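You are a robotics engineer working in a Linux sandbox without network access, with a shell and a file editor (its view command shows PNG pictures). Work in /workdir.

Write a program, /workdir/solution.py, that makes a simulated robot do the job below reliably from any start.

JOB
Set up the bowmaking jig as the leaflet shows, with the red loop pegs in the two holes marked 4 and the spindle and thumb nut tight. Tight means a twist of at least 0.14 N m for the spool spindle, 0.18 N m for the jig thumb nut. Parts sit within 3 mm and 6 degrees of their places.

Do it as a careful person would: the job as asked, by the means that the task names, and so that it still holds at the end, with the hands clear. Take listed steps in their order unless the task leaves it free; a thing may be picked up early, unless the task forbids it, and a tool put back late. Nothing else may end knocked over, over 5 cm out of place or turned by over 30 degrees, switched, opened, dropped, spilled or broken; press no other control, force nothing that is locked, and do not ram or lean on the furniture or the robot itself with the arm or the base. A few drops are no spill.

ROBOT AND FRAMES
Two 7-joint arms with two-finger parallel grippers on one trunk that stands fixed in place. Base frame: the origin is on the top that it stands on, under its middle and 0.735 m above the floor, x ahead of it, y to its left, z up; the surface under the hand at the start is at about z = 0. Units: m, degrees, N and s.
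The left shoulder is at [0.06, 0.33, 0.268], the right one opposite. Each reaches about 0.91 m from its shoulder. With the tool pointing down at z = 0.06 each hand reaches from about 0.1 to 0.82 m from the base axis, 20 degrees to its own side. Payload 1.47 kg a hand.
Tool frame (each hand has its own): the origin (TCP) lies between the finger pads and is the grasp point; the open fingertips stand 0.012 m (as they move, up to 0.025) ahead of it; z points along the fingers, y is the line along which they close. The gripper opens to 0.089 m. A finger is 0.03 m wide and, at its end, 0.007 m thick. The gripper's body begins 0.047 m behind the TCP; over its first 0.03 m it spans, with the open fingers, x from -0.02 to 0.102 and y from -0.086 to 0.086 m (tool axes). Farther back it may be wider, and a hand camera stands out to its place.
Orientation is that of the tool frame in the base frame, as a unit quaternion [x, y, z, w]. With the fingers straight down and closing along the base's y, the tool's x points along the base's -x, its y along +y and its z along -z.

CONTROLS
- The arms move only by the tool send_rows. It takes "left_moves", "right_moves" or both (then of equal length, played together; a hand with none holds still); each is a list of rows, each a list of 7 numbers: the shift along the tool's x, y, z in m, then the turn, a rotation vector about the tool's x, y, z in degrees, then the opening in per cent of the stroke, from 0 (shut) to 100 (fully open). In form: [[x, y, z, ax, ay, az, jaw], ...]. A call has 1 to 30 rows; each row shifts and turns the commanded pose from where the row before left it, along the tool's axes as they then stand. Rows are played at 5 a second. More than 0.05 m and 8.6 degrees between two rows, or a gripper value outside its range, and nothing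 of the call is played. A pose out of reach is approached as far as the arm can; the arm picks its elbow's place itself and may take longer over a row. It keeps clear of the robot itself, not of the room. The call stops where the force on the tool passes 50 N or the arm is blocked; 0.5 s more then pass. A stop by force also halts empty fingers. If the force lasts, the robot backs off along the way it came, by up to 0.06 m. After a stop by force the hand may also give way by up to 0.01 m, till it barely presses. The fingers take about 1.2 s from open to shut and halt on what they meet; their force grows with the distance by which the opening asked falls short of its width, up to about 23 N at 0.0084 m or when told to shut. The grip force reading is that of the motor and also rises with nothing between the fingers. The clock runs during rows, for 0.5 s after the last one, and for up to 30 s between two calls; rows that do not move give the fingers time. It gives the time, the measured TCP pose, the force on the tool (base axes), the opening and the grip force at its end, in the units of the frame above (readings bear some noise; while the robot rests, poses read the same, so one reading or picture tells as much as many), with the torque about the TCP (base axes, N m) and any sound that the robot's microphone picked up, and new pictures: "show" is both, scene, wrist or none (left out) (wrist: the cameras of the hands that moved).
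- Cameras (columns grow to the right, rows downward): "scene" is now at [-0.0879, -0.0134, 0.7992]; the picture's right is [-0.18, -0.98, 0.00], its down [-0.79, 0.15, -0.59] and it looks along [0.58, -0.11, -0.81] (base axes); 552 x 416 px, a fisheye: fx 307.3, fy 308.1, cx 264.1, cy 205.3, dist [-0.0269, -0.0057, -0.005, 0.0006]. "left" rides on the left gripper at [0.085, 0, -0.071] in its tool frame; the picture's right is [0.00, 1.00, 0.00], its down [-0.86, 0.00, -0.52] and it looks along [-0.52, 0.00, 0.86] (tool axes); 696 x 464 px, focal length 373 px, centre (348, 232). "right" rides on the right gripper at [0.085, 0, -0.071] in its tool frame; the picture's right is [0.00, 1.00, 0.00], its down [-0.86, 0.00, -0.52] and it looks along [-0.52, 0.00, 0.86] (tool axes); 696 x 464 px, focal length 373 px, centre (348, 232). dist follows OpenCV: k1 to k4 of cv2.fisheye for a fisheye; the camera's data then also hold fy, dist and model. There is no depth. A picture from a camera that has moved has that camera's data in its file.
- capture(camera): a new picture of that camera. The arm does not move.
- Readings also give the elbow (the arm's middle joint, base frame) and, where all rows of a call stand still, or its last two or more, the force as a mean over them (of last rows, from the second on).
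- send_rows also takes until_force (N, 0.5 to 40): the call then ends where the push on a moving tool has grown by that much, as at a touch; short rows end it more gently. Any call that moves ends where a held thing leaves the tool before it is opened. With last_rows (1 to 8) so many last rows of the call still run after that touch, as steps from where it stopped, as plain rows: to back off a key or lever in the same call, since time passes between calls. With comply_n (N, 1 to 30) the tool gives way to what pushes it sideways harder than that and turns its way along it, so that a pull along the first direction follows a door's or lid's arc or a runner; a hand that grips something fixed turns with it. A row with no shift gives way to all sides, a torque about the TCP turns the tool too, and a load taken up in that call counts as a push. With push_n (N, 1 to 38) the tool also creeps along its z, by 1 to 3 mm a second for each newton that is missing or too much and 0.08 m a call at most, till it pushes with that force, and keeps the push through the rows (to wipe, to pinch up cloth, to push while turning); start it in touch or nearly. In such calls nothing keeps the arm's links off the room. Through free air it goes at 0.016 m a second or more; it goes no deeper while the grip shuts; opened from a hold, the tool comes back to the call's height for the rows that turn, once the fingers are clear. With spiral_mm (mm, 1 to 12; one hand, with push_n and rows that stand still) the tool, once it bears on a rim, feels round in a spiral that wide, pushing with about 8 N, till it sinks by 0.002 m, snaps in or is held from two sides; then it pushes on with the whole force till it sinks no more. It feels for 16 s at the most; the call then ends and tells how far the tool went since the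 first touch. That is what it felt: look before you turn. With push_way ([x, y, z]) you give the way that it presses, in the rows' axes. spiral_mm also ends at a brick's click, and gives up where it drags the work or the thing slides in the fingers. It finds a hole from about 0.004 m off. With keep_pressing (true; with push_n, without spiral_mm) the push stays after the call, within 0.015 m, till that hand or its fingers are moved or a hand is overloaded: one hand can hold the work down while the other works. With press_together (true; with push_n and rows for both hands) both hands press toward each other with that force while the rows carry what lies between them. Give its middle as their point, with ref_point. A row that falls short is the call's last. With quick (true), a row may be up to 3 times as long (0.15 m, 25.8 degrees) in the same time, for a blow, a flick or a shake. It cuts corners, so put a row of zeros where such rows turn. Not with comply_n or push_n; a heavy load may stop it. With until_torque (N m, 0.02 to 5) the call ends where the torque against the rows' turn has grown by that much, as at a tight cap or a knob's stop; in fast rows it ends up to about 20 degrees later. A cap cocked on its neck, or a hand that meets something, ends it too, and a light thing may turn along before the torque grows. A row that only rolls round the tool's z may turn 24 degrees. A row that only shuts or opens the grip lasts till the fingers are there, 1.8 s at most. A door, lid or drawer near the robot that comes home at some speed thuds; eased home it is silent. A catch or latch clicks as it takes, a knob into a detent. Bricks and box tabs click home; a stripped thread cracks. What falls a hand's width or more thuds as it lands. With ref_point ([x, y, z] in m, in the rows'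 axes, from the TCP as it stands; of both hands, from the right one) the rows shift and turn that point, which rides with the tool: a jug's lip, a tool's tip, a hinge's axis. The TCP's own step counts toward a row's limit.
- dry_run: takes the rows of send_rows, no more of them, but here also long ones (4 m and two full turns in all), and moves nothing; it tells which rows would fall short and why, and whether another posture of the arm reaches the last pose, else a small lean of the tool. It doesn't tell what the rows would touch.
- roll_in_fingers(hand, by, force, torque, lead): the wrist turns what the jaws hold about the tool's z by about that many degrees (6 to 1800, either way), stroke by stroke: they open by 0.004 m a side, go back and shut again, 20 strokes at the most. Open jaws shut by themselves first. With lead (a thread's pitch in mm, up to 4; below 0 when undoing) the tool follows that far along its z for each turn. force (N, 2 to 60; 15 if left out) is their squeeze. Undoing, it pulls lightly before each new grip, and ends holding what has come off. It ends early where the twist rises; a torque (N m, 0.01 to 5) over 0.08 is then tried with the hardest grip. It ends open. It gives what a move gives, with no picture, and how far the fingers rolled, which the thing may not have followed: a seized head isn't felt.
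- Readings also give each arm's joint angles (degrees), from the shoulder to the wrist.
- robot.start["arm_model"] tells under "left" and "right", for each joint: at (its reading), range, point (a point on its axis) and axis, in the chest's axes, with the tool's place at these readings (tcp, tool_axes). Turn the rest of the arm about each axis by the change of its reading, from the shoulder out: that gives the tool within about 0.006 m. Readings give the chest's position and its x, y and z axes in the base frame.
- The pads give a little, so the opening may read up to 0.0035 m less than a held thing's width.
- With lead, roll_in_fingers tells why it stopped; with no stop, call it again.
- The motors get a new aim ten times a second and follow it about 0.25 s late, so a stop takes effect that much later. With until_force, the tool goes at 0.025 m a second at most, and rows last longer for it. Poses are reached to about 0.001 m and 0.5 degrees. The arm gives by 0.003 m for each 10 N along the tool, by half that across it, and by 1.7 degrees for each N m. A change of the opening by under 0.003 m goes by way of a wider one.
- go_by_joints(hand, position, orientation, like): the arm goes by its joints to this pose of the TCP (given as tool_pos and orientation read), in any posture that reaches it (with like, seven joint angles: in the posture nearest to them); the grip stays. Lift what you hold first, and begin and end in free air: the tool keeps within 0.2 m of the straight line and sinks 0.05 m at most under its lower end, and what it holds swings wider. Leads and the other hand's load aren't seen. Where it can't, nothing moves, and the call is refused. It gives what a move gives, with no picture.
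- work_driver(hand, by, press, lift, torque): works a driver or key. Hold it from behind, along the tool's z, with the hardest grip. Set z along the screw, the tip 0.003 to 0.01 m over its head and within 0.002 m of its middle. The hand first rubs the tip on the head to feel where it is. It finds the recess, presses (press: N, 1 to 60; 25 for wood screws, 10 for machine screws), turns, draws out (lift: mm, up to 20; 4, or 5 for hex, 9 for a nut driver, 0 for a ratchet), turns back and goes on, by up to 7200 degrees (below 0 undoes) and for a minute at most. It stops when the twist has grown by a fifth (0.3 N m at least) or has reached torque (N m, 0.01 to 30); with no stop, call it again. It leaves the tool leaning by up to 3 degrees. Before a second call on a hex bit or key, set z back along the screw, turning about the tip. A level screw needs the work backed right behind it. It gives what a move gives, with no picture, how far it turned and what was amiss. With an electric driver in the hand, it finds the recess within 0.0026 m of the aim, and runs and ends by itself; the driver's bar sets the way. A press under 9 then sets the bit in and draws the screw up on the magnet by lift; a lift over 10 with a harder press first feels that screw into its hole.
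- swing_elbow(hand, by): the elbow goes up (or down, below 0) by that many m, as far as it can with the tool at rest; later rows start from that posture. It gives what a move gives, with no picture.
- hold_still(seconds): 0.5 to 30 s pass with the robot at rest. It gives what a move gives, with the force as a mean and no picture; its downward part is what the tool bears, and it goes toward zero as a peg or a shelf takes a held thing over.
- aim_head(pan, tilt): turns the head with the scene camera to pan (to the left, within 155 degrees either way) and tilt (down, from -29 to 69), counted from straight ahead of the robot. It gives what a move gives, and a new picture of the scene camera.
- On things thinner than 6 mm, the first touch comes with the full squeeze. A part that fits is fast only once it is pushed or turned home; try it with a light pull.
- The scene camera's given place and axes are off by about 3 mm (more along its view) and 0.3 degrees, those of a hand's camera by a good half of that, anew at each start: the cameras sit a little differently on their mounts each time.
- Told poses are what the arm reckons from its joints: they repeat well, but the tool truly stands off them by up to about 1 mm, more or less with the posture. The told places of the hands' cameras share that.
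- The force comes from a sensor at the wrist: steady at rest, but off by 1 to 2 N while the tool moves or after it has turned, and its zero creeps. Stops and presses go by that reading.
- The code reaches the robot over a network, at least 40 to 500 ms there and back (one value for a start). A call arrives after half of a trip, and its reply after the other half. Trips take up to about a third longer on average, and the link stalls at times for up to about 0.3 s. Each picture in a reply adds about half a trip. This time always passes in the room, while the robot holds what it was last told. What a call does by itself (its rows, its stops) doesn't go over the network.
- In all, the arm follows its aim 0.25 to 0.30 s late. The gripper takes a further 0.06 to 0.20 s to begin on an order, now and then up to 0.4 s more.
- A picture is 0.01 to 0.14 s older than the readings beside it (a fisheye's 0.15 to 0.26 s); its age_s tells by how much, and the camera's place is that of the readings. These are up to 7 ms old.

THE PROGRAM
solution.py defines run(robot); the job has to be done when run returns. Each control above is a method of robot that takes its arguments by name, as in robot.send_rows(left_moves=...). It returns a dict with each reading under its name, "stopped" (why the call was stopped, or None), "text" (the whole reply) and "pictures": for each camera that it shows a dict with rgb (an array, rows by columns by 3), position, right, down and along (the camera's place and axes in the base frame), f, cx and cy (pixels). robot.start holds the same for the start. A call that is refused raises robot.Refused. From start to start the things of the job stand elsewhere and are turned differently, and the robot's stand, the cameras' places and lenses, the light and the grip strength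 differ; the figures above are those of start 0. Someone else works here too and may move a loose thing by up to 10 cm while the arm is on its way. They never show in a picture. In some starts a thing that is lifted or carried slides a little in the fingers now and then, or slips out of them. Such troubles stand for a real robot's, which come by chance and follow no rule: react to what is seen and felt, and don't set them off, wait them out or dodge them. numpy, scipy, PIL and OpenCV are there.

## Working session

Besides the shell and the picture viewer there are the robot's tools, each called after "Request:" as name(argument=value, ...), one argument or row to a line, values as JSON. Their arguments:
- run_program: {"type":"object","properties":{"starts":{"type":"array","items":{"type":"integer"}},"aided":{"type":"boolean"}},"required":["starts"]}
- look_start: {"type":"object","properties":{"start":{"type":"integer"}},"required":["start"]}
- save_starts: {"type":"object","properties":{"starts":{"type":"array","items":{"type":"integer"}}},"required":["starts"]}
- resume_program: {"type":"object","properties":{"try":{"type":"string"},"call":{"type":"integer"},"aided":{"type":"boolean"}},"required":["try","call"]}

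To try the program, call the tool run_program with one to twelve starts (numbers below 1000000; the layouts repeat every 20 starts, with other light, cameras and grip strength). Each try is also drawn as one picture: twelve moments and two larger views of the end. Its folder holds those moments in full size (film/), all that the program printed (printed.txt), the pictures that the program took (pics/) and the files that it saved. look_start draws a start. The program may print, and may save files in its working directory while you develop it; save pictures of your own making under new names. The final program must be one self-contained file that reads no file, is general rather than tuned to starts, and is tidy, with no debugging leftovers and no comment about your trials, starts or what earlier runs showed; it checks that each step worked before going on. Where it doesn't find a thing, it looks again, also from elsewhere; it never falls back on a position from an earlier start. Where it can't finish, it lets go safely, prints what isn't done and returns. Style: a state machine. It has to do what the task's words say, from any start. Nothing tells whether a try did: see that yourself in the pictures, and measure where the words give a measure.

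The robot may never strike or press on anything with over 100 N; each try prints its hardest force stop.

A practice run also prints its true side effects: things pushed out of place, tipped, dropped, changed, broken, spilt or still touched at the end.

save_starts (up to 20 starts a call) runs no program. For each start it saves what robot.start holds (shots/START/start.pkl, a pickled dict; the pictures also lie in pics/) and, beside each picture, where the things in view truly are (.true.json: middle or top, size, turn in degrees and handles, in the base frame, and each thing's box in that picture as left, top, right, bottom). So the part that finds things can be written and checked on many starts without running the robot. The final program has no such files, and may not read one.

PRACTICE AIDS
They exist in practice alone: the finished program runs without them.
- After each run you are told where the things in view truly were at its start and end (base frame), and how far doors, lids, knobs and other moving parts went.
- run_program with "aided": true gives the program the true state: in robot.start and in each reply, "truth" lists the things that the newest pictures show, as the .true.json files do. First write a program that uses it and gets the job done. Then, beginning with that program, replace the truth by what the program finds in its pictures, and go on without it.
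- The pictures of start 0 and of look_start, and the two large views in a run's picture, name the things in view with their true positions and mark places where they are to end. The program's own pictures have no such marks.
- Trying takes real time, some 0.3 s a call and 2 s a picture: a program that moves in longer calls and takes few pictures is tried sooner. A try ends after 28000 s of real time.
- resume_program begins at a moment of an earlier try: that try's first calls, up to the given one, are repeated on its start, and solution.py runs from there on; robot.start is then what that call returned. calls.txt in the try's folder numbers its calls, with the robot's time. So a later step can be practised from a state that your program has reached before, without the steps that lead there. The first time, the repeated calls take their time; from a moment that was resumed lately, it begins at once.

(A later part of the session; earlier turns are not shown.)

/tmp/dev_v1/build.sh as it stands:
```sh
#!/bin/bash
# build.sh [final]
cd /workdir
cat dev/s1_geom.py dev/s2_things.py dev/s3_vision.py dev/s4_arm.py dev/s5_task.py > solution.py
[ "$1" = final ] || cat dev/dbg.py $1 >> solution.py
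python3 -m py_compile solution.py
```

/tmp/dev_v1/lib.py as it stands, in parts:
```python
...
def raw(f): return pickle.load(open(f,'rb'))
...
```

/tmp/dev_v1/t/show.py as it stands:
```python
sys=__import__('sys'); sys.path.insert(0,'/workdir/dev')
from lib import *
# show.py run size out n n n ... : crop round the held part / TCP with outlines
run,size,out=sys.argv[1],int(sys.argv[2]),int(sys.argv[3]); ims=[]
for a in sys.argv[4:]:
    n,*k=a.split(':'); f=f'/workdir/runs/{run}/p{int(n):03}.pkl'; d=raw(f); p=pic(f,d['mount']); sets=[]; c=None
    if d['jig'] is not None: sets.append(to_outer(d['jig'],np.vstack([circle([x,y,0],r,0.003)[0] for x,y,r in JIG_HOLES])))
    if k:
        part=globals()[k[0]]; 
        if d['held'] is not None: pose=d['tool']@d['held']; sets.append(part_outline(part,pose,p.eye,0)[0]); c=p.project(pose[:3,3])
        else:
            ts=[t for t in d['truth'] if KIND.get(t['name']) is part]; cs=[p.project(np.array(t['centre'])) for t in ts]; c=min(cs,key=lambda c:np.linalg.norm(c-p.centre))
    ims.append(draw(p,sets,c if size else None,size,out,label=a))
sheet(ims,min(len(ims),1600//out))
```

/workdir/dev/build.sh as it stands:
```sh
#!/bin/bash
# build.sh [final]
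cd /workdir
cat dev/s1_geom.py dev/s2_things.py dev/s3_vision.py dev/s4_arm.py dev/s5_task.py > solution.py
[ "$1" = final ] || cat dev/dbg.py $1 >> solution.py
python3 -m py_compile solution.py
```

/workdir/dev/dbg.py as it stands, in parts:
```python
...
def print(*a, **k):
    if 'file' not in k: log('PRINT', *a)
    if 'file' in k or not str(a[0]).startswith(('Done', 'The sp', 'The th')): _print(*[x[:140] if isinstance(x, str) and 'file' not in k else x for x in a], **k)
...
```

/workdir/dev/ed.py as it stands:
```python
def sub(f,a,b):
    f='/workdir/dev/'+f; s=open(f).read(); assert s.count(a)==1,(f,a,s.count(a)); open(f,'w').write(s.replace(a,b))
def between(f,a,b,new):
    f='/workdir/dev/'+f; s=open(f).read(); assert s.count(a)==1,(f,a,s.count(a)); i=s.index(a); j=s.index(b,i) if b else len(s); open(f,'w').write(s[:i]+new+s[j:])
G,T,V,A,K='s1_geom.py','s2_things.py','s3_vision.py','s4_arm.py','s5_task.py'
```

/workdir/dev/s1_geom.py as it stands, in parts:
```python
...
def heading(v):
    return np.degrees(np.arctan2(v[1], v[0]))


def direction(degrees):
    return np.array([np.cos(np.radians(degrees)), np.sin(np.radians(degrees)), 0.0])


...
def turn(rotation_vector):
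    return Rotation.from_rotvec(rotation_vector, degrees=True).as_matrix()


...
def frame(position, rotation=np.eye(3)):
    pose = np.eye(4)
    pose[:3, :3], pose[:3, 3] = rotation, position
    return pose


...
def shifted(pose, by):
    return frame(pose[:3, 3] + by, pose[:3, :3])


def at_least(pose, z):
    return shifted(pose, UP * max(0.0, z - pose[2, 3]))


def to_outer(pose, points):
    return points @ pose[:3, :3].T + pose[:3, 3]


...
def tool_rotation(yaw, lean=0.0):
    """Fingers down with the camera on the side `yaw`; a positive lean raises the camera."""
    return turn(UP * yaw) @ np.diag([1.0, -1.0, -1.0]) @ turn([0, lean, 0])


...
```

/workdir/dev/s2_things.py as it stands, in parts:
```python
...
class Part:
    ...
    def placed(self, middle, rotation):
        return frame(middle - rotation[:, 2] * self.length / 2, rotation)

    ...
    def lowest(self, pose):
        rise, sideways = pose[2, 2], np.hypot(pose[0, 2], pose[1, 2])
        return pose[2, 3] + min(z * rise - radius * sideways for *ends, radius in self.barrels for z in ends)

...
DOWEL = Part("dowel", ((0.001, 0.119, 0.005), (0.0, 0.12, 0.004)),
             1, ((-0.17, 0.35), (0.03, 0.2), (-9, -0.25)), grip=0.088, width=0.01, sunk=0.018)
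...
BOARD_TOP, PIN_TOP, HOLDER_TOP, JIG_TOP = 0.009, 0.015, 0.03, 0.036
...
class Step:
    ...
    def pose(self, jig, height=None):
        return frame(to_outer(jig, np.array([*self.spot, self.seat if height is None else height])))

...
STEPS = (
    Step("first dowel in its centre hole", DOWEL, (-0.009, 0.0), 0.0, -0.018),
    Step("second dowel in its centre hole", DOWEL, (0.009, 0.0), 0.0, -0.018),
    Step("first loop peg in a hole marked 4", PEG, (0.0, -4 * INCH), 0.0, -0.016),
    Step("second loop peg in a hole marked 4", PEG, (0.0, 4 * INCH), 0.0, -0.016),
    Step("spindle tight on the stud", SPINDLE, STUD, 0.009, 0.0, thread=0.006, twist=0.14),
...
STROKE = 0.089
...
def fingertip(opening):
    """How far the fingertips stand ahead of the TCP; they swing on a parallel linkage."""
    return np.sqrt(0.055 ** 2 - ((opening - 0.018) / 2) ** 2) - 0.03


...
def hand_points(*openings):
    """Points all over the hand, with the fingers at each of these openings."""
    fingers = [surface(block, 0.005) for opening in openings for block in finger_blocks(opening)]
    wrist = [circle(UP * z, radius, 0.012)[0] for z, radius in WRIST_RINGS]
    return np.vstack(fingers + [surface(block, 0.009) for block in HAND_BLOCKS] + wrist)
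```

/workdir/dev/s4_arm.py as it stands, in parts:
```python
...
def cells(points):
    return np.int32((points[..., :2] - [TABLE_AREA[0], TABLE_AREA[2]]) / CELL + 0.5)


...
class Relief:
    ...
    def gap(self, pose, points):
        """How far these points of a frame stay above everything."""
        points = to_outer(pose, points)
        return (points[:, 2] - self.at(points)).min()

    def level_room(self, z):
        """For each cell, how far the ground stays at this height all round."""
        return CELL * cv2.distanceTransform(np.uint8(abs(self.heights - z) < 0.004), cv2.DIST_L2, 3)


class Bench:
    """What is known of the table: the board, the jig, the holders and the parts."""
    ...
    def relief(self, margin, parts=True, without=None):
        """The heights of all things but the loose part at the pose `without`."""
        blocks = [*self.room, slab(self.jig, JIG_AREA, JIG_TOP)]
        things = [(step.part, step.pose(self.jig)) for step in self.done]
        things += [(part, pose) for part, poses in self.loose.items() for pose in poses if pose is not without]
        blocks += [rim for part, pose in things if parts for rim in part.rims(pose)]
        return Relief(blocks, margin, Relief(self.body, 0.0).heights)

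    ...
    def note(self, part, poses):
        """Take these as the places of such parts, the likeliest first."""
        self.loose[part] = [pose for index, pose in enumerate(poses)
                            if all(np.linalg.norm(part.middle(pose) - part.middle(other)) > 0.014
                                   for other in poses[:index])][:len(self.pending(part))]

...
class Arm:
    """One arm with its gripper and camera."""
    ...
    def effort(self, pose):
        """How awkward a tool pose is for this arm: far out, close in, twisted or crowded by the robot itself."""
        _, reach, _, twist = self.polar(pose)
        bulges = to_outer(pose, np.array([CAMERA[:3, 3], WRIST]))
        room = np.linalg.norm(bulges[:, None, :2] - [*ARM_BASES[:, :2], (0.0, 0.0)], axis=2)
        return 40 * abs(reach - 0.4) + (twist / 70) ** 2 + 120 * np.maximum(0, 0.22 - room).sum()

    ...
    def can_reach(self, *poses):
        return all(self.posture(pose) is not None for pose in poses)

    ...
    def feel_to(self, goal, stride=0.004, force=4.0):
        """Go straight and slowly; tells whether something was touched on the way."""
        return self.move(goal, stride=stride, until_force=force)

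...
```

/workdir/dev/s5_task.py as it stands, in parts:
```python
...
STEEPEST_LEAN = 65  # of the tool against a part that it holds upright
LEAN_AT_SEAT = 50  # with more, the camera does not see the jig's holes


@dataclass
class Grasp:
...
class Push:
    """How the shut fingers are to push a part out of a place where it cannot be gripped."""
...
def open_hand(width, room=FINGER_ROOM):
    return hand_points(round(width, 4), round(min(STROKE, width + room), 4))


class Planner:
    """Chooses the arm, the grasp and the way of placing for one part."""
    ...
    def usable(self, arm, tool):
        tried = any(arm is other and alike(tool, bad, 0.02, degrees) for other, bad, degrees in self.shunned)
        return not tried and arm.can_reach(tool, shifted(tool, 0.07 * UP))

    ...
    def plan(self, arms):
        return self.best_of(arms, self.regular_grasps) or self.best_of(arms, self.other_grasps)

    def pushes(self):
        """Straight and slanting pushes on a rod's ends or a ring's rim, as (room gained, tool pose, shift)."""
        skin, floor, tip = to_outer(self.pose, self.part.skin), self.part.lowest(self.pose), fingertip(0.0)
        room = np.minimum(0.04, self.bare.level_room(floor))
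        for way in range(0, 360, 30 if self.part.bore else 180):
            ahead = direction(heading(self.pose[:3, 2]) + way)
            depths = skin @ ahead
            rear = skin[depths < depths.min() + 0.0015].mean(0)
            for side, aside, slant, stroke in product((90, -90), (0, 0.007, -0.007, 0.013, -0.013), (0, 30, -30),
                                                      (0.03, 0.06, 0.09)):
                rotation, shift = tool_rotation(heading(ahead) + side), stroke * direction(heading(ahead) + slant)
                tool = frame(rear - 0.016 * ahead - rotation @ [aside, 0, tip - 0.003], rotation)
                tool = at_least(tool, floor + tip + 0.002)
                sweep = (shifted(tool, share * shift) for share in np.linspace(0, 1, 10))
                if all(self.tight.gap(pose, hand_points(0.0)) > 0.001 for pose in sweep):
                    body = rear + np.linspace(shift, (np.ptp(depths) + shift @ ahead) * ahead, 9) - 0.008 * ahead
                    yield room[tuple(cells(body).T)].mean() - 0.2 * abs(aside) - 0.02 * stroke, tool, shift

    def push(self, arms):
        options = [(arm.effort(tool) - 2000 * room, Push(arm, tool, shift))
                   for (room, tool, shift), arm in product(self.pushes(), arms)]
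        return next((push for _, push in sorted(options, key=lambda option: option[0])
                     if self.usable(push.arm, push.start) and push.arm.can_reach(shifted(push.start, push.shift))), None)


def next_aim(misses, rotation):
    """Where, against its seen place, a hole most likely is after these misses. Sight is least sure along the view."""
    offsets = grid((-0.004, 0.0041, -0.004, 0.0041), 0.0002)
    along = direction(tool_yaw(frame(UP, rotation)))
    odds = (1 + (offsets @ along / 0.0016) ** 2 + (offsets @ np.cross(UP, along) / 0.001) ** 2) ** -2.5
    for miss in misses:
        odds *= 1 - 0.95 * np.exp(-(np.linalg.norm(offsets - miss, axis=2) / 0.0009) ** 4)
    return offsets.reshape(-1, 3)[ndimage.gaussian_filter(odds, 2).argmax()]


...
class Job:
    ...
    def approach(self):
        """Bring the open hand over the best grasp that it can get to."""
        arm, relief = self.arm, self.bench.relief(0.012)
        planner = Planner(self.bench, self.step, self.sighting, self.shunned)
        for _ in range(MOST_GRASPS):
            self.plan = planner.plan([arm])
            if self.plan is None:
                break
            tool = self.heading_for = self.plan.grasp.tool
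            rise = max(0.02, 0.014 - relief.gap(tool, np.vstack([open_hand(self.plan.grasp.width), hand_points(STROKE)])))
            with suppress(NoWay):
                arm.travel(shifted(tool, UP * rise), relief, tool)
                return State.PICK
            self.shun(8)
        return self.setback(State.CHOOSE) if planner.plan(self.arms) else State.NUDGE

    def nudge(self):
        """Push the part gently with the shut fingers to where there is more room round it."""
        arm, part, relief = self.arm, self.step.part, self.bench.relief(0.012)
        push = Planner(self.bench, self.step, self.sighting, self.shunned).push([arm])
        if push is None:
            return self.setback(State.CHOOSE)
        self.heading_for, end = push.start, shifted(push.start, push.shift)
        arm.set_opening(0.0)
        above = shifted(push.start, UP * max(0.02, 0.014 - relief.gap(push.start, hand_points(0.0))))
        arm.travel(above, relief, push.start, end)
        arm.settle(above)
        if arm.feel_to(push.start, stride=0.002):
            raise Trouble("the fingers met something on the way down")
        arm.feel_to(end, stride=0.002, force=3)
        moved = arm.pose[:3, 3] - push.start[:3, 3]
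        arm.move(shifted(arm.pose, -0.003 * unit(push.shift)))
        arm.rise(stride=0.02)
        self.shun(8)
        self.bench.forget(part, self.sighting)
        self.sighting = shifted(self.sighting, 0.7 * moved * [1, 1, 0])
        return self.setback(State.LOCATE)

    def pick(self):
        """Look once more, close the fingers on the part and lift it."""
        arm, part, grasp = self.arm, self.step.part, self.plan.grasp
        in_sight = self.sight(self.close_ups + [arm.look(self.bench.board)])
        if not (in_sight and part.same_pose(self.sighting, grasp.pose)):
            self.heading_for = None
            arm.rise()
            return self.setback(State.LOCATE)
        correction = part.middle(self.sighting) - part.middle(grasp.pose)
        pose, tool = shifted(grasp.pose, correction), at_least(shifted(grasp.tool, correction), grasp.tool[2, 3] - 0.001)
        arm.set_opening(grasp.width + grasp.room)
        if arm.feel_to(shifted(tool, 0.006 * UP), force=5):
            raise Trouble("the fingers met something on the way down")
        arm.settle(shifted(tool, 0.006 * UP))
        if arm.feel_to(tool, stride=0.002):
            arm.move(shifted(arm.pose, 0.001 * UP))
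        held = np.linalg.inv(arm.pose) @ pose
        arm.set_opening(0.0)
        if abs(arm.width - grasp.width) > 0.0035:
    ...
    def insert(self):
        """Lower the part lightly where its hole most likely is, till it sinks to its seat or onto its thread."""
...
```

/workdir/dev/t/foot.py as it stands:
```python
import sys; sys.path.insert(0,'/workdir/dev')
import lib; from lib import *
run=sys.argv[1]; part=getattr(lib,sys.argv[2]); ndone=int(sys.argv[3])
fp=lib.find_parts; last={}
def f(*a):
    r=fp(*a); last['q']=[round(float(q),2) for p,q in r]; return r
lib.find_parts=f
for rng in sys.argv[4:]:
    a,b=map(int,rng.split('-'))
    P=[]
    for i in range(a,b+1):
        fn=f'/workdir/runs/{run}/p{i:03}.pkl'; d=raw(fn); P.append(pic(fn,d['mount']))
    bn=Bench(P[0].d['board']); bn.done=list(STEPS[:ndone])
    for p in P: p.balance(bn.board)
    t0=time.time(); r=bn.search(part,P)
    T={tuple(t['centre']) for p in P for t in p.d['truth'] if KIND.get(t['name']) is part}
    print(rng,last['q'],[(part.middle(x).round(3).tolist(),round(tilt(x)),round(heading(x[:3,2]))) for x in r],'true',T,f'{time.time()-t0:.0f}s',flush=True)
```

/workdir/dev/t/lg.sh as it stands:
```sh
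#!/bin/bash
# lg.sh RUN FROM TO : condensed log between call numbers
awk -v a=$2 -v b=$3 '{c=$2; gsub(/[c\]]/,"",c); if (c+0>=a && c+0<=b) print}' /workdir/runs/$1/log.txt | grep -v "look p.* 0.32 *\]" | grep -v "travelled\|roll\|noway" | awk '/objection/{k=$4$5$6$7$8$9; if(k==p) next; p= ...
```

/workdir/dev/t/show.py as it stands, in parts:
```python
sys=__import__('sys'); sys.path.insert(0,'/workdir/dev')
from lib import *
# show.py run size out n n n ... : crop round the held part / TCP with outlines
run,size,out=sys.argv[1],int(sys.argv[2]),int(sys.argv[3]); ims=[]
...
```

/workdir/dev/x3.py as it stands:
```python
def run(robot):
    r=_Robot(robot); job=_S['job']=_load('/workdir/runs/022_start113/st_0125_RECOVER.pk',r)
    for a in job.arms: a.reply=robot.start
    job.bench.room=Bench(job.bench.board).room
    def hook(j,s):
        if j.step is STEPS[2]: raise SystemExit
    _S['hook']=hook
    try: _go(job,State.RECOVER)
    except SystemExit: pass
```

```bash
cd /workdir/dev; export OMP_NUM_THREADS=1 OPENBLAS_NUM_THREADS=1; python3 t/foot.py 022_start102 DOWEL 1 43-50 51-58 59-66; ls -d ../runs/023*; t/lg.sh $(basename ../runs/023*) 0 9999 | grep -v "look p\|ease\| jig " | head -90
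```

```text
43-50 [0.55, 0.1] [([0.584, 0.07, 0.014], 90, -90)] true {(0.422, -0.07, 0.078), (0.583, 0.069, 0.014)} 7s
51-58 [0.66] [([0.584, 0.07, 0.014], 90, 90)] true {(0.422, -0.07, 0.078), (0.583, 0.069, 0.014)} 7s
59-66 [0.67, 0.13] [([0.584, 0.069, 0.014], 90, 90)] true {(0.422, -0.07, 0.078), (0.583, 0.069, 0.014)} 5s
../runs/023_start113
[0s c0] RECOVER dowel
[268s c1] SURVEY dowel
[307s c28] TAKE_STOCK dowel
[307s c28] search dowel [0.62] ['[0.534 0.115 0.014] t90 e-t [ 2.7 -0.6 0.1] tilt 90'] 5.9s
[307s c28] search loop peg [0.59, 0.57] ['[0.261 0.119 0.045] t0 e-t [ 0.3 -0.6 -1.9] tilt 0', '[0.261 0.18 0.045] t0 e-t [ 0.3 -0.4 -1.8] tilt 0'] 4.0s
[307s c28] search spindle [0.64] ['[ 0.363 -0.396 0.047] t0 e-t [ 1.7 -2. -0.4] tilt 0'] 3.9s
[307s c28] search spool [0.51] ['[ 0.18 -0.071 0.03 ] t0 e-t [ 1.2 -1.3 0.1] tilt 0'] 3.9s
[307s c28] search washer [0.59, 0.18] ['[ 0.238 -0.202 0.014] t0 e-t [ 1.7 -1.8 -0.4] tilt 0'] 6.1s
[307s c28] search thumb nut [0.55] ['[0.187 0.007 0.015] t0 e-t [ 1.6 -1.2 0.1] tilt 0'] 2.0s
[307s c28] CHOOSE dowel
[307s c28] plan None 1.8s
[307s c28] push ('left', array([0.521, 0.04 , 0.035]), 'yaw -180', array([-0.045, 0.078, 0. ])) 0.1s
[341s c30] LOCATE dowel
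[360s c40] search dowel [0.58, 0.11] ['[0.533 0.115 0.014] t90 e-t [ 2.4 -1.4 0.1] tilt 90'] 1.8s
[360s c40] APPROACH dowel
[360s c40] plan None 2.2s
[360s c40] plan None 0.0s
[360s c40] NUDGE dowel
[360s c40] push ('left', array([0.52 , 0.039, 0.035]), 'yaw 180', array([-0.045, 0.078, 0. ])) 0.1s
[367s c41] shut 0.0 21.1
[402s c52] LOCATE dowel
[410s c58] search dowel [0.47, 0.09] ['[0.533 0.121 0.014] t90 e-t [ 1.8 -0. 0.1] tilt 90'] 0.4s
[422s c63] search dowel [0.46, 0.17] ['[0.531 0.121 0.017] t90 e-t [-0.3 -0. 3.1] tilt 90'] 1.1s
[422s c63] APPROACH dowel
[422s c63] plan None 2.5s
[422s c63] plan None 0.0s
[422s c63] NUDGE dowel
[422s c63] push None 0.2s
[422s c63] CHOOSE dowel
[422s c63] plan None 2.1s
[422s c63] push ('right', array([0.523, 0.046, 0.038]), 'yaw 180', array([-0.045, 0.078, 0. ])) 0.1s
[434s c65] LOCATE dowel
[451s c75] search dowel [0.49, 0.33] ['[0.533 0.121 0.014] t90 e-t [1.6 0.1 0.1] tilt 90'] 1.5s
[451s c75] APPROACH dowel
[451s c75] plan None 2.6s
[451s c75] plan None 0.0s
[451s c75] NUDGE dowel
[451s c75] push ('right', array([0.519, 0.046, 0.035]), 'yaw 180', array([-0.044, 0.078, 0. ])) 0.1s
[458s c76] shut 0.0 21.3
[488s c87] LOCATE dowel
[499s c93] search dowel [0.53, 0.31] ['[0.534 0.123 0.014] t90 e-t [ 3. -2.1 0.1] tilt 90'] 0.6s
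[506s c97] search dowel [0.52, 0.21] ['[0.533 0.123 0.014] t90 e-t [ 2. -1.9 0.1] tilt 90'] 1.9s
[506s c97] APPROACH dowel
[506s c97] plan None 2.7s
[506s c97] plan None 0.0s
[506s c97] NUDGE dowel
[506s c97] push ('right', array([0.521, 0.199, 0.035]), 'yaw 179', array([-0.046, -0.077, 0. ])) 0.1s
[513s c98] shut 0.0 21.8
[544s c109] LOCATE dowel
[551s c115] search dowel [0.59] ['[0.531 0.118 0.02 ] t90 e-t [-0.2 -1.6 5.8] tilt 90'] 0.3s
[563s c120] search dowel [0.53] ['[0.533 0.118 0.014] t90 e-t [ 2. -1.6 0.1] tilt 90'] 0.9s
[563s c120] APPROACH dowel
[563s c120] plan None 1.9s
[563s c120] plan None 0.0s
[563s c120] NUDGE dowel
[563s c120] push None 0.1s
[563s c120] CHOOSE dowel
[563s c120] plan None 1.9s
[563s c120] push None 0.1s
[563s c120] PRINT CHOOSE: the dowel cannot be gripped where it is
[563s c120] RECOVER dowel
[570s c121] SURVEY dowel
[606s c147] TAKE_STOCK dowel
[606s c147] search dowel [0.6, 0.1] ['[0.533 0.119 0.014] t90 e-t [ 2.1 -0.5 0.1] tilt 90'] 6.4s
[606s c147] search loop peg [0.6, 0.6] ['[0.262 0.18 0.047] t0 e-t [ 1. -0.2 -0.4] tilt 0', '[0.261 0.12 0.045] t0 e-t [ 0.3 -0.5 -1.6] tilt 0'] 5.5s
[606s c147] search spindle [0.62, 0.14] ['[ 0.363 -0.396 0.047] t0 e-t [ 1.7 -1.7 -0.4] tilt 0'] 5.9s
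[606s c147] search spool [0.58] ['[ 0.179 -0.071 0.029] t3 e-t [ 0.2 -0.5 -0.8] tilt 0'] 3.9s
[606s c147] search washer [0.6, 0.18] ['[ 0.238 -0.201 0.014] t0 e-t [ 1.6 -1.3 -0.4] tilt 0'] 7.1s
[606s c147] search thumb nut [0.58] ['[0.187 0.007 0.015] t0 e-t [ 1.9 -0.8 0.1] tilt 0'] 2.1s
[606s c147] CHOOSE dowel
[606s c147] plan None 2.0s
[606s c147] push ('left', array([0.52 , 0.044, 0.035]), 'yaw -180', array([-0.045, 0.078, 0. ])) 0.1s
[606s c147] LOCATE dowel
[654s c157] search dowel [0.56, 0.12] ['[0.533 0.119 0.014] t90 e-t [ 1.9 -1.3 0.1] tilt 90'] 1.9s
[654s c157] APPROACH dowel
[654s c157] plan None 2.6s
[654s c157] plan None 0.0s
[654s c157] NUDGE dowel
[654s c157] push ('left', array([0.52 , 0.043, 0.035]), 'yaw 180', array([-0.045, 0.078, 0. ])) 0.1s
[661s c158] shut 0.0 19.1
[700s c171] LOCATE dowel
[707s c177] search dowel [0.58, 0.09] ['[0.531 0.123 0.019] t90 e-t [-1.4 0. 4.9] tilt 90'] 0.5s
[719s c182] search dowel [0.55, 0.19] ['[0.533 0.123 0.014] t90 e-t [ 1. -0.2 0.1] tilt 90'] 1.6s
[719s c182] APPROACH dowel
[719s c182] plan None 2.7s
[719s c182] plan None 0.0s
[719s c182] NUDGE dowel
[719s c182] push None 0.1s
[719s c182] CHOOSE dowel
[719s c182] plan None 2.1s
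```

```bash
cd /workdir/dev; export OMP_NUM_THREADS=1 OPENBLAS_NUM_THREADS=1; t/lg.sh 023_start113 38 66 | cut -c1-150; python3 t/show.py 023_start113 330 520 9:DOWEL 10:DOWEL 11:DOWEL
```

```text
[360s c40] look p010 left [0.487 0.162 0.126] J [ 25 -1 -5 141 14 27 143]
[360s c40] search dowel [0.58, 0.11] ['[0.533 0.115 0.014] t90 e-t [ 2.4 -1.4 0.1] tilt 90'] 1.8s
[360s c40] APPROACH dowel
[360s c40] plan None 2.2s
[360s c40] plan None 0.0s
[360s c40] NUDGE dowel
[360s c40] push ('left', array([0.52 , 0.039, 0.035]), 'yaw 180', array([-0.045, 0.078, 0. ])) 0.1s
[367s c41] shut 0.0 21.1
[402s c52] LOCATE dowel
[410s c58] look p011 left [0.452 0.118 0.2 ] J [ 21 -3 7 125 0 58 -107]
[410s c58] search dowel [0.47, 0.09] ['[0.533 0.121 0.014] t90 e-t [ 1.8 -0. 0.1] tilt 90'] 0.4s
[422s c63] look p012 left [0.516 0.151 0.14 ] J [ 30 10 -9 120 2 50 140]
[422s c63] search dowel [0.46, 0.17] ['[0.531 0.121 0.017] t90 e-t [-0.3 -0. 3.1] tilt 90'] 1.1s
[422s c63] APPROACH dowel
[422s c63] plan None 2.5s
[422s c63] plan None 0.0s
[422s c63] NUDGE dowel
[422s c63] push None 0.2s
[422s c63] CHOOSE dowel
[422s c63] plan None 2.1s
[422s c63] push ('right', array([0.523, 0.046, 0.038]), 'yaw 180', array([-0.045, 0.078, 0. ])) 0.1s
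[434s c65] LOCATE dowel
```

View /tmp/m.png

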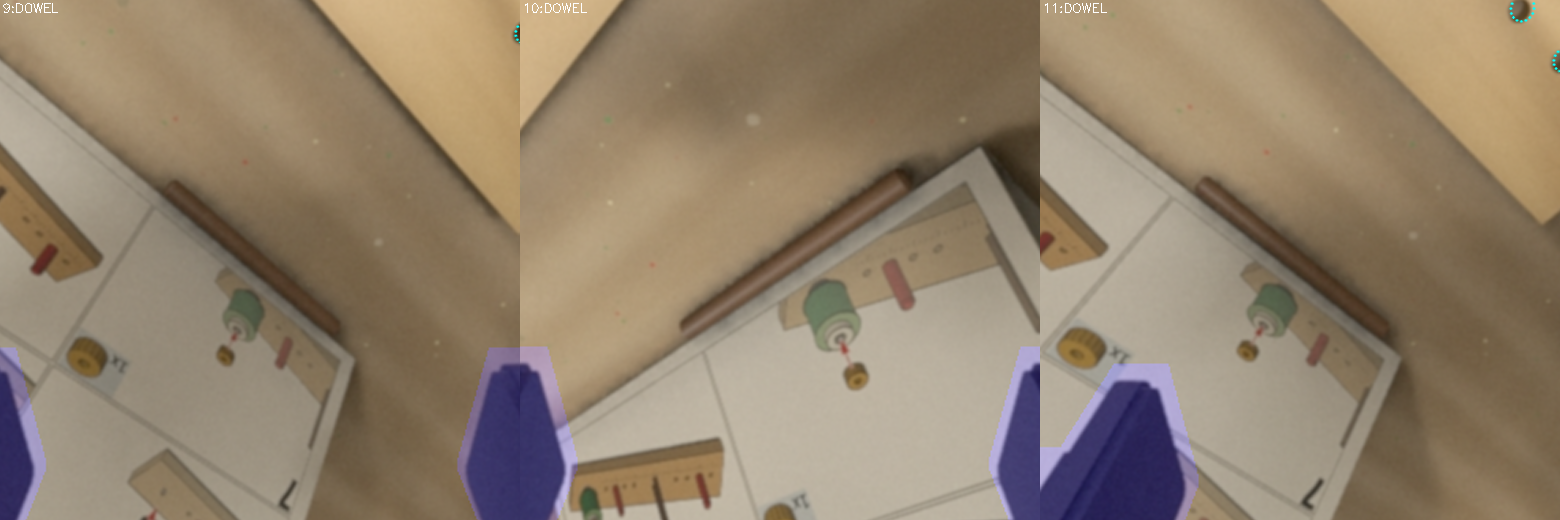

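```bash
cd /workdir/dev; export OMP_NUM_THREADS=1 OPENBLAS_NUM_THREADS=1; python3 - <<'E'
from ed import *
between(K,'    def pushes(self):','def next_aim(','''    def pushes(self):
        """Straight pushes on a rod's ends or a ring's rim, as (room gained, tool pose, shift)."""
        skin, floor, tip = to_outer(self.pose, self.part.skin), self.part.lowest(self.pose), fingertip(0.0)
        room = np.minimum(0.04, self.bare.level_room(floor))
        for way, side, aside in product(range(0, 360, 30 if self.part.bore else 180), (90, -90), PUSH_ASIDES):
            ahead = direction(heading(self.pose[:3, 2]) + way)
            depths, rotation = skin @ ahead, tool_rotation(heading(ahead) + side)
            rear = skin[depths < depths.min() + 0.0015].mean(0)
            tool = frame(rear - PUSH_RUN_UP * ahead - rotation @ [aside, 0, tip - 0.003], rotation)
            tool = at_least(tool, floor + tip + 0.002)
            for stroke in np.arange(0.0, 0.3, 0.01):
                if self.tight.gap(shifted(tool, stroke * ahead), hand_points(0.0)) < 0.001:
                    break
                if stroke > 0.025:
                    body = rear + (np.linspace(0, np.ptp(depths), 9)[:, None] + stroke - PUSH_RUN_UP / 2) * ahead
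                    yield room[tuple(cells(body).T)].mean() - 0.2 * abs(aside) - 0.04 * stroke, tool, stroke * ahead

    def push(self, arms):
        options = [(arm.effort(tool) - 2000 * room, Push(arm, tool, shift))
                   for (room, tool, shift), arm in product(self.pushes(), arms)]
        for _, push in sorted(options, key=lambda option: option[0]):
            if self.usable(push.arm, push.start) and push.arm.can_reach(shifted(push.start, push.shift)):
                return push
        return None


''')
sub(K,'''LEAN_AT_SEAT = 50  # with more, the camera does not see the jig's holes
''','''LEAN_AT_SEAT = 50  # with more, the camera does not see the jig's holes
PUSH_ASIDES = (0.0, 0.007, -0.007, 0.013, -0.013)  # how far off the fingers' middle a part may be pushed
PUSH_RUN_UP = 0.016  # how far behind the part the fingers come down
''')
sub(K,'''            rise = max(0.02, 0.014 - relief.gap(tool, np.vstack([open_hand(self.plan.grasp.width), hand_points(STROKE)])))
''','''            hand = np.vstack([open_hand(self.plan.grasp.width), hand_points(STROKE)])
            rise = max(0.02, 0.014 - relief.gap(tool, hand))
''')
sub(K,'''        pose, tool = shifted(grasp.pose, correction), at_least(shifted(grasp.tool, correction), grasp.tool[2, 3] - 0.001)
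''','''        pose = shifted(grasp.pose, correction)
        tool = at_least(shifted(grasp.tool, correction), grasp.tool[2, 3] - 0.001)
''')
sub(K,"arm.feel_to(end, stride=0.002, force=3)","arm.feel_to(end, stride=0.003, force=3)")
sub(K,"0.7 * moved * [1, 1, 0]","0.9 * moved * [1, 1, 0]")
E
cat t/fall.py; python3 - <<'E'
import sys; sys.path.insert(0,'/workdir/dev')
from lib import *
class R: pass
r=R(); r.start=raw('/workdir/shots/13/start.pkl')
jig=frame([.38,.03,JIG_TOP]); arms=[Arm(r,'right'),Arm(r,'left')]
for a in arms: a.jig=jig
for x in (.151,.153,.154,.14,.13,.12,.11):
  for y in (-.25,-.15,-.05,.09,.17):
    b=Bench(jig); b.done=[STEPS[0]]; pose=DOWEL.placed(np.array([.38+x,.03+y,.014]),turn([90,0,0])); b.note(DOWEL,[pose])
    t0=time.time(); pl=Planner(b,STEPS[1],pose,[]); p=pl.plan(arms); q=None if p else pl.push(arms)
    print(x,y,'plan' if p else q and (q.arm.side,q.start[:3,3].round(3),q.shift.round(3)),f'{time.time()-t0:.0f}s',flush=True)
E
```

```text
# realistic fallen poses: near the carry line, rolled till contact, or leaning on an edge
import sys; sys.path.insert(0,'/workdir/dev')
from lib import *
import json
from multiprocessing import Pool
class R: pass
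def setup(s):
    r=R(); r.start=raw(f'/workdir/shots/{s}/start.pkl')
    T={(t['name'],tuple(t['centre'])):t for f in glob.glob(f'/workdir/shots/{s}/pics/*.true.json') for t in json.load(open(f))['things']}.values()
    j=[t for t in T if t['name']=='bowmaking jig'][0]['centre']; jig=frame([j[0],j[1]+.04,JIG_TOP])
    arms=[Arm(r,'right'),Arm(r,'left')]; b=Bench(jig)
    for a in arms: a.jig=jig
    for t in T:
        if t['name'] in KIND:
            P=KIND[t['name']]; b.note(P,b.loose[P]+[P.placed(np.array(t["centre"]),turn([0,-t["tilt"],0]))])
    return arms,b
def skin(P):
    return np.vstack([circle(UP*z,r,0.003)[0] for lo,hi,r in P.barrels for z in np.linspace(lo,hi,int((hi-lo)/0.004)+2)])
def fallen(seed,KS):
    g=np.random.default_rng(seed); s=seed%20; arms,b=setup(s); k=KS[(seed//20)%len(KS)]; st=STEPS[k]; P=st.part
    for d in STEPS[:k]: b.loose[d.part]=b.loose[d.part][1:]; b.done.append(d)
    src=b.loose[P][0][:3,3] if b.loose[P] else np.array([.25,0,0]); b.loose[P]=b.loose[P][1:]; rel=b.relief(0.0005); S=skin(P); dst=st.pose(b.jig)[:3,3]
    def rest(m,yaw,t):
        p=P.placed(np.array([m[0],m[1],0.1]),turn(UP*yaw)@turn([0,t,0])); return shifted(p,-UP*rel.gap(p,S))
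    while True:
        m=src+(dst-src)*g.uniform(0,1)+g.normal(0,0.015 if P.bore else 0.04,3); yaw=g.uniform(0,360)
        t0=P.lying if (not P.bore or g.random()<.1) else 0
        # descend: local minimisation of the height of the middle
        best=(m,yaw,t0); pose=rest(*best)
        for it in range(400):
            c=(best[0]+g.normal(0,0.0015,3)*(it>100),best[1]+g.normal(0,2)*(it>100),best[2]+g.normal(0,3)); p=rest(*c)
            if P.middle(p)[2]<P.middle(pose)[2]-1e-5: best,pose=c,p
        if P.middle(pose)[2]>0.06: continue
        if not P.bore and P is not SPINDLE and g.random()<.6:   # roll till contact or some way
            m,yaw,t=best; d=direction(yaw+90)*g.choice([-1,1]); z=P.middle(pose)[2]
            for i in range(int(g.uniform(0,250))):
                p=rest(m+d*0.001,yaw,t)
                if P.middle(p)[2]>z+0.0007: break
                m=m+d*0.001; pose=p
            if g.random()<.6:    # line up along what it met
                for i in range(60):
                    for dy in (-2,2,0):
                        p=rest(m+d*0.001,yaw+dy,t)
                        if P.middle(p)[2]<z+0.0007 and i<60 and P.middle(rest(m+d*0.002,yaw,t))[2]>z+0.0007: m=m+d*0.001; yaw+=dy; pose=p; break
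            for it in range(60):
                p=rest(m,yaw,t+(dt:=g.normal(0,3)))
                if P.middle(p)[2]<P.middle(pose)[2]: pose=p; t+=dt
        if P.reversible and tilt(pose)>90: pose=P.reversed(pose)
        return arms,b,st,pose
def one(seed):
    arms,b,st,pose=fallen(seed,KS); P=st.part; first=pose
    out=f'{seed} L{seed%20} {P.name} {to_inner(b.jig,P.middle(pose)).round(3)} h{heading(pose[:3,2]):.0f} t{tilt(pose):.0f}:'; t0=time.time()
    b.note(P,[pose]+b.loose[P]); h=b.relief(0.0).heights; c=cells(P.middle(pose)); im=np.pad(h,130)[c[0]:c[0]+260,c[1]:c[1]+260][::-1,::-1]
    im=cv2.applyColorMap(np.uint8(np.clip(im/0.14,0,1)**.6*255),cv2.COLORMAP_TURBO)[...,::-1].copy(); cv2.putText(im,f'{seed} t{tilt(pose):.0f}',(2,12),0,.45,(255,255,255),1)
    for i in range(5):
        b.note(P,[pose]+b.loose[P]); p=Planner(b,st,pose,[]).plan(arms)
        if p is None:
            q=Planner(b,st,pose,[]).push(arms); out+=' NONE' if q is None else f' PUSH{q.shift[:2].round(2)}'
            if q: a=cells(q.start[:3,3])-c+130; e=a+np.int32(q.shift[:2]*1000); cv2.arrowedLine(im,(260-int(a[1]),260-int(a[0])),(260-int(e[1]),260-int(e[0])),(255,255,255),2)
            break
        out+=f" {p.arm.side[0]}{180-tilt(p.grasp.tool):.0f}"+("" if p.grasp.regular else f"w{p.grasp.width*1000:.0f}")+("" if p.grasp.room>.01 else "!")+('' if p.to_seat else f'>{P.middle(p.target)[:2].round(2)}t{tilt(p.target):.0f}')
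        if p.to_seat: break
        b.forget(P,pose); pose=p.target if not P.bore or tilt(p.target)>45.5 else frame([*p.target[:2,3],BOARD_TOP])
    else: out+=' LOOP'
    return out+f' {time.time()-t0:.0f}s',i+1,im,time.time()-t0
if __name__=='__main__':
    KS=[int(c) for c in sys.argv[1]]; n=[]; ims=[]; T=[]
    seeds=range(int(sys.argv[2]),int(sys.argv[3])) if ',' not in sys.argv[2] else [int(x) for x in sys.argv[2].split(',') if x]
    for o,k,im,dt in Pool(2).imap(one,seeds):
        n.append(k); T.append(dt)
        bad='NONE' in o or 'LOOP' in o or 'PUSH' in o
        if bad: ims.append(im)
        if (bad or k>3 or ',' in sys.argv[2]) and not os.environ.get('Q'): print(o,flush=True)
    print(np.bincount(n),'bad',len(ims),'of',len(n),'time max',round(max(T)),'mean',round(np.mean(T),1))
    if ims: sheet(ims[:24],6,f'/tmp/fall{sys.argv[1]}.png')
0.151 -0.25 plan 0s
0.151 -0.15 ('left', array([ 0.518, -0.045,  0.035]), array([ 0.  , -0.18,  0.  ])) 3s
0.151 -0.05 ('left', array([0.518, 0.056, 0.035]), array([ 0.  , -0.28,  0.  ])) 3s
0.151 0.09 ('right', array([0.518, 0.045, 0.035]), array([0.  , 0.18, 0.  ])) 2s
0.151 0.17 plan 0s
0.153 -0.25 plan 0s
0.153 -0.15 None 2s
0.153 -0.05 None 3s
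0.153 0.09 None 3s
0.153 0.17 plan 0s
0.154 -0.25 plan 0s
0.154 -0.15 None 3s
0.154 -0.05 None 2s
0.154 0.09 None 5s
0.154 0.17 plan 0s
0.14 -0.25 plan 0s
0.14 -0.15 ('left', array([ 0.513, -0.045,  0.035]), array([ 0.  , -0.19,  0.  ])) 4s
0.14 -0.05 ('left', array([0.513, 0.056, 0.035]), array([ 0.  , -0.29,  0.  ])) 2s
0.14 0.09 ('right', array([0.513, 0.045, 0.035]), array([0.  , 0.19, 0.  ])) 3s
0.14 0.17 plan 0s
0.13 -0.25 plan 0s
0.13 -0.15 ('left', array([ 0.51 , -0.045,  0.035]), array([ 0.  , -0.19,  0.  ])) 4s
0.13 -0.05 ('left', array([0.51 , 0.056, 0.035]), array([ 0.  , -0.29,  0.  ])) 3s
0.13 0.09 ('right', array([0.51 , 0.045, 0.035]), array([0.  , 0.18, 0.  ])) 3s
0.13 0.17 plan 0s
0.12 -0.25 plan 0s
0.12 -0.15 plan 0s
0.12 -0.05 plan 1s
0.12 0.09 plan 1s
0.12 0.17 plan 0s
0.11 -0.25 plan 0s
0.11 -0.15 plan 0s
0.11 -0.05 plan 1s
0.11 0.09 plan 1s
0.11 0.17 plan 0s
```

```bash
cd /workdir/dev; export OMP_NUM_THREADS=1 OPENBLAS_NUM_THREADS=1; python3 - <<'E'
from ed import *
sub(K,"PUSH_ASIDES = (0.0, 0.007, -0.007, 0.013, -0.013)  # how far off the fingers' middle a part may be pushed","PUSH_ASIDES = (0.0, 0.008, -0.008, 0.013, -0.013, 0.016, -0.016)  # how far off the fingers' middle it may be pushed")
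E
python3 - <<'E'
import sys; sys.path.insert(0,'/workdir/dev')
from lib import *
class R: pass
r=R(); r.start=raw('/workdir/shots/13/start.pkl')
jig=frame([.38,.03,JIG_TOP]); arms=[Arm(r,'right'),Arm(r,'left')]
for a in arms: a.jig=jig
for x in (.152,.153,.154,.155,.156):
  for y in (-.15,.09):
    b=Bench(jig); b.done=[STEPS[0]]; pose=DOWEL.placed(np.array([.38+x,.03+y,.014]),turn([90,0,0])); b.note(DOWEL,[pose])
    t0=time.time(); pl=Planner(b,STEPS[1],pose,[]); q=pl.push(arms)
    print(x,y,q and (q.arm.side,q.start[:3,3].round(3),q.shift.round(3)),f'{time.time()-t0:.0f}s',flush=True)
E
./build.sh dev/x3.py
```

```text
0.152 -0.15 ('left', array([ 0.516, -0.045,  0.035]), array([ 0.  , -0.19,  0.  ])) 1s
0.152 0.09 ('right', array([0.516, 0.045, 0.035]), array([0.  , 0.19, 0.  ])) 0s
0.153 -0.15 ('left', array([ 0.517, -0.045,  0.035]), array([ 0.  , -0.18,  0.  ])) 0s
0.153 0.09 ('right', array([0.517, 0.045, 0.035]), array([0.  , 0.18, 0.  ])) 0s
0.154 -0.15 ('left', array([ 0.518, -0.045,  0.035]), array([ 0.  , -0.18,  0.  ])) 0s
0.154 0.09 ('right', array([0.518, 0.045, 0.035]), array([0.  , 0.18, 0.  ])) 0s
0.155 -0.15 ('left', array([ 0.519, -0.045,  0.035]), array([ 0.  , -0.18,  0.  ])) 1s
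0.155 0.09 ('right', array([0.519, 0.045, 0.035]), array([0.  , 0.18, 0.  ])) 0s
0.156 -0.15 None 0s
0.156 0.09 None 0s
```

Request:
resume_program(
  try="022_start113",
  call=125,
  aided=true,
)

```text
start 113: the program ran to its end; ended at 589 s after 134 calls; force stops 0; side effects: none; picture: runs/024_start113/film.png
truly, at the start (base frame, m): tall dowel middle [0.431, 0.31, 0.072], turned -90.0 degrees; tall dowel middle [0.431, 0.25, 0.072], turned -90.0 degrees; loop peg middle [0.261, 0.18, 0.047], turned -90.0 degrees; loop peg middle [0.261, 0.12, 0.047], turned -90.0 degrees; wide ribbon spool middle [0.179, -0.07, 0.03], turned 85.0 degrees; tension washer middle [0.236, -0.2, 0.014], turned -2.0 degrees; spool spindle middle [0.361, -0.394, 0.047], turned -9.0 degrees; jig thumb nut middle [0.185, 0.008, 0.015], turned 118.0 degrees; bowmaking jig middle [0.38, -0.01, 0.027], turned -90.0 degrees; jig project board middle [0.448, -0.01, 0.015], turned -90.0 degrees; leaflet middle [0.634, -0.01, 0.142], turned -90.0 degrees
truly, at the end (base frame, m): tall dowel middle [0.39, 0.03, 0.078], turned 116.0 degrees; tall dowel middle [0.371, 0.03, 0.078], turned -75.0 degrees; loop peg middle [0.261, 0.18, 0.047], turned -90.0 degrees; loop peg middle [0.261, 0.12, 0.047], turned -90.0 degrees; wide ribbon spool middle [0.179, -0.07, 0.03], turned 85.0 degrees; tension washer middle [0.236, -0.2, 0.014], turned -2.0 degrees; spool spindle middle [0.361, -0.394, 0.047], turned -9.0 degrees; jig thumb nut middle [0.185, 0.008, 0.015], turned 118.0 degrees; bowmaking jig middle [0.38, -0.01, 0.027], turned -90.0 degrees; jig project board middle [0.448, -0.01, 0.015], turned -90.0 degrees; leaflet middle [0.634, -0.01, 0.142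], turned -90.0 degrees
LOCATE: something is in the way across
```

```bash
cd /workdir/dev; t/lg.sh 024_start113 28 9999 | grep -v "look p\|ease\| jig \|search [lswt]" | head -70
```

```text
[306s c28] TAKE_STOCK dowel
[306s c28] search dowel [0.62] ['[0.534 0.115 0.014] t90 e-t [ 2.8 -0.5 0.1] tilt 90'] 7.3s
[306s c28] CHOOSE dowel
[306s c28] plan None 2.2s
[306s c28] push ('right', array([0.521, 0.04 , 0.035]), 'yaw -180', array([-0. , 0.19, 0. ])) 0.3s
[306s c28] LOCATE dowel
[352s c37] search dowel [0.57, 0.3] ['[0.534 0.115 0.014] t90 e-t [ 3.1 -1.1 0.1] tilt 90'] 1.4s
[352s c37] APPROACH dowel
[352s c37] plan None 2.8s
[352s c37] plan None 0.0s
[352s c37] NUDGE dowel
[352s c37] push ('right', array([0.521, 0.039, 0.035]), 'yaw 180', array([0. , 0.19, 0. ])) 0.1s
[359s c38] shut 0.0 20.1
[386s c45] touch [ 0.1 -11.6 -1.5] z 0.0338 foot None F [ 0.1 -0.4 0.3]
[390s c47] LOCATE dowel
[410s c58] PRINT LOCATE: something is in the way across
[410s c58] RECOVER dowel
[410s c58] SURVEY dowel
[447s c84] TAKE_STOCK dowel
[447s c84] search dowel [0.62, 0.11] ['[0.534 0.286 0.014] t90 e-t [ 1. -0.6 0.1] tilt 90'] 7.7s
[447s c84] CHOOSE dowel
[447s c84] plan ('left', 'yaw -90 tilt 45 w10+14', 'grip', [-11.0, -0.0, 24.0], True, [0.39, 0.03, 0.018], 'yaw -30 tilt 45') 0.2s
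[447s c84] LOCATE dowel
[496s c94] search dowel [0.55, 0.09] ['[0.535 0.287 0.014] t90 e-t [1.5 0.1 0.1] tilt 90'] 1.8s
[496s c94] APPROACH dowel
[496s c94] plan ('left', 'yaw -90 tilt 45 w10+14', 'grip', [-11.0, -0.0, 24.0], True, [0.39, 0.03, 0.018], 'yaw -30 tilt 45') 0.3s
[508s c97] PICK dowel
[509s c99] search dowel [0.53, 0.08] ['[0.534 0.286 0.014] t90 e-t [ 1.2 -0.9 0.1] tilt 90'] 4.6s
[524s c105] shut 0.0099 26.8
[528s c107] MEASURE dowel
[558s c115] touch [-0.3 -0.1 11.6] z 0.1325 foot [-5.8 -8.6 -0.3] F [-0.1 -0.2 0.4]
[561s c118] held [51.1 -0.3 85.7] lean -45.1 e-t [ 0.2 -0. 0. ] tilt 179
[561s c118] INSERT dowel
[577s c126] CHECK dowel
[588s c134] seated dowel True q 0.37 [ 0.1 -0.1 0.2] e-t [ 1. -0.1 -0. ] tilt 180
[588s c134] PRINT Done: second dowel in its centre hole.
[588s c134] CHOOSE loop peg
```

```bash
cd /workdir/dev; t/lg.sh 024_start113 37 60 200; sed -n 163,186p ../runs/024_start113/calls.txt | cut -c1-200; ls ../runs/024_start113 | head -30; grep -l "in the way" ../runs/0[12]*/log.txt | tr '\n' ' '; grep -h "PRINT.*in the way" ../runs/0[12]*/log.txt
```

```text
[352s c37] look p010 right [0.534 0.116 0.144] J [ 55 30 -14 95 12 41 -9]
[352s c37] search dowel [0.57, 0.3] ['[0.534 0.115 0.014] t90 e-t [ 3.1 -1.1 0.1] tilt 90'] 1.4s
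[352s c37] APPROACH dowel
[352s c37] plan None 2.8s
[352s c37] plan None 0.0s
[352s c37] NUDGE dowel
[352s c37] push ('right', array([0.521, 0.039, 0.035]), 'yaw 180', array([0. , 0.19, 0. ])) 0.1s
[359s c38] shut 0.0 20.1
[386s c45] touch [ 0.1 -11.6 -1.5] z 0.0338 foot None F [ 0.1 -0.4 0.3]
[390s c47] LOCATE dowel
[400s c54] look p011 right [0.434 0.217 0.175] J [ 57 31 0 88 -9 48 -147]
[410s c58] PRINT LOCATE: something is in the way across
[410s c58] RECOVER dowel
[410s c58] SURVEY dowel
163 359.1 s send_rows
164 359.4 s dry_run
165 364.8 s send_rows
166 366.1 s send_rows
167 370.7 s send_rows
168 377.6 s send_rows
169 384.6 s send_rows
170 386.4 s send_rows
171 387.7 s send_rows
172 389.9 s send_rows
173 392.3 s send_rows
174 393.7 s send_rows
175 396.0 s go_by_joints
176 396.3 s dry_run
177 399.2 s send_rows
178 400.5 s hold_still
179 400.8 s capture
180 402.1 s dry_run
181 406.9 s send_rows
182 408.4 s send_rows
183 409.7 s send_rows
184 412.2 s go_by_joints
185 413.5 s hold_still
186 413.8 s capture
calls.txt
film
film.png
log.txt
p001.pkl
p002.pkl
p003.pkl
p004.pkl
p005.pkl
p006.pkl
p007.pkl
p008.pkl
p009.pkl
p010.pkl
p011.pkl
p012.pkl
p013.pkl
p014.pkl
p015.pkl
p016.pkl
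p017.pkl
p018.pkl
p019.pkl
p020.pkl
p021.pkl
p022.pkl
p023.pkl
p024.pkl
p025.pkl
pics
../runs/022_start102/log.txt ../runs/024_start113/log.txt [277s c134] PRINT MEASURE: something is in the way across
[410s c58] PRINT LOCATE: something is in the way across
```

```bash
cd /workdir; cat > solution.py <<'E'
def run(robot):
    print(robot.start['text'][:1200])
E
```

```text
(no output)
```

Request:
resume_program(
  try="024_start113",
  call=181,
)

```text
start 113: the program ran to its end; ended at 407 s after 0 calls; force stops 0; side effects: none; picture: runs/025_start113/film.png
truly, at the start (base frame, m): tall dowel middle [0.431, 0.31, 0.072], turned -90.0 degrees; tall dowel middle [0.431, 0.25, 0.072], turned -90.0 degrees; loop peg middle [0.261, 0.18, 0.047], turned -90.0 degrees; loop peg middle [0.261, 0.12, 0.047], turned -90.0 degrees; wide ribbon spool middle [0.179, -0.07, 0.03], turned 85.0 degrees; tension washer middle [0.236, -0.2, 0.014], turned -2.0 degrees; spool spindle middle [0.361, -0.394, 0.047], turned -9.0 degrees; jig thumb nut middle [0.185, 0.008, 0.015], turned 118.0 degrees; bowmaking jig middle [0.38, -0.01, 0.027], turned -90.0 degrees; jig project board middle [0.448, -0.01, 0.015], turned -90.0 degrees; leaflet middle [0.634, -0.01, 0.142], turned -90.0 degrees
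truly, at the end (base frame, m): tall dowel middle [0.533, 0.287, 0.014], turned 0.0 degrees; tall dowel middle [0.371, 0.03, 0.078], turned -75.0 degrees; loop peg middle [0.261, 0.18, 0.047], turned -90.0 degrees; loop peg middle [0.261, 0.12, 0.047], turned -90.0 degrees; wide ribbon spool middle [0.179, -0.07, 0.03], turned 85.0 degrees; tension washer middle [0.236, -0.2, 0.014], turned -2.0 degrees; jig thumb nut middle [0.185, 0.008, 0.015], turned 118.0 degrees; jig project board middle [0.448, -0.01, 0.015], turned -90.0 degrees; bowmaking jig middle [0.38, -0.01, 0.027], turned -90.0 degrees; leaflet middle [0.634, -0.01, 0.142], turned -90.0 degrees; thin jute mesh roll middle [0.588, 0.57, 0.031], turned 0.0 degrees
time: 406.9
left_tool_pos: [0.4203, 0.3698, 0.32]
left_orientation: [1.0, -0.001, 0.0, 0.0]
left_wrist_force: [-0.5, 0.0, -0.3]
left_torque: [0.0, -0.07, -0.02]
left_gripper_width: 0.0888
left_grip_force: 0.1
left_joint angles: [-5.9, -22.7, -0.4, 124.1, -0.1, 78.6, -6.3]
left_elbow: [-0.004, 0.324, 0.559]
right_tool_pos: [0.4677, 0.2162, 0.1558]
right_orientation: [0.753, 0.646, 0.121, -0.018]
right_wrist_force: [-0.5, -1.7, 5.3]
right_torque: [0.02, 0.02, 0.14]
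right_gripper_width: 0.0888
right_grip_force: 0.2
right_joint angles: [68.6, 36.8, -19.9, 83.9, 14.4, 47.6, -35.8]
right_elbow: [0.1549, -0.136, 0.4729]
right joints allow a turn about the tool's z of: [230.0, -170.0]
chest position: [0.0, -0.0001, 0.2679]
chest axes: [[1.0, 0.0, 0.0], [0.0, 1.0, 0.0], [0.0, 0.0, 1.0]]
head pan, tilt: [-6.4, 44.2]
stopped in row 20 (right hand): the force on the tool changed by as much as was asked; the commanded pose now lies on the row's line, as far along as the tool got
```

```bash
cd /workdir; cp dev/final_v1.py solution.py; cd dev; t/lg.sh 022_start102 116 140 200; sed -n 128,137p ../runs/022_start102/calls.txt
```

```text
[237s c116] look p027 left [0.506 0.186 0.198] J [ 16 2 2 120 0 58 -27]
[237s c116] search dowel [0.55, 0.15] ['[0.481 0.21 0.071] t0 e-t [-0.1 -0.3 -0.9] tilt 0'] 2.4s
[237s c116] APPROACH dowel
[237s c116] plan ('left', 'yaw -15 tilt 0 w10+14', 'grip', [0.0, 0.0, 12.0], True, [0.422, -0.07, 0.018], 'yaw -180 tilt 0') 1.3s
[244s c118] PICK dowel
[245s c120] look p028 left [0.481 0.21 0.17 ] J [ 15 -2 1 129 0 53 0]
[245s c120] search dowel [0.54, 0.12, 0.11] ['[0.481 0.21 0.071] t0 e-t [-0.1 -0.2 -1.1] tilt 0'] 4.8s
[262s c128] shut 0.0099 27.9
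[266s c130] MEASURE dowel
[277s c134] PRINT MEASURE: something is in the way across
[277s c134] RECOVER dowel
[290s c138] touch [ 0.6 -0. 6.9] z 0.108 foot [-31.1 219.7 -28.1] F [ 0.1 -0.1 0.7]
128 262.4 s send_rows
129 263.4 s send_rows
130 266.1 s send_rows
131 266.1 s dry_run
132 275.0 s send_rows
133 276.2 s send_rows
134 277.2 s send_rows
135 277.8 s dry_run
136 285.3 s send_rows
137 287.7 s send_rows
```

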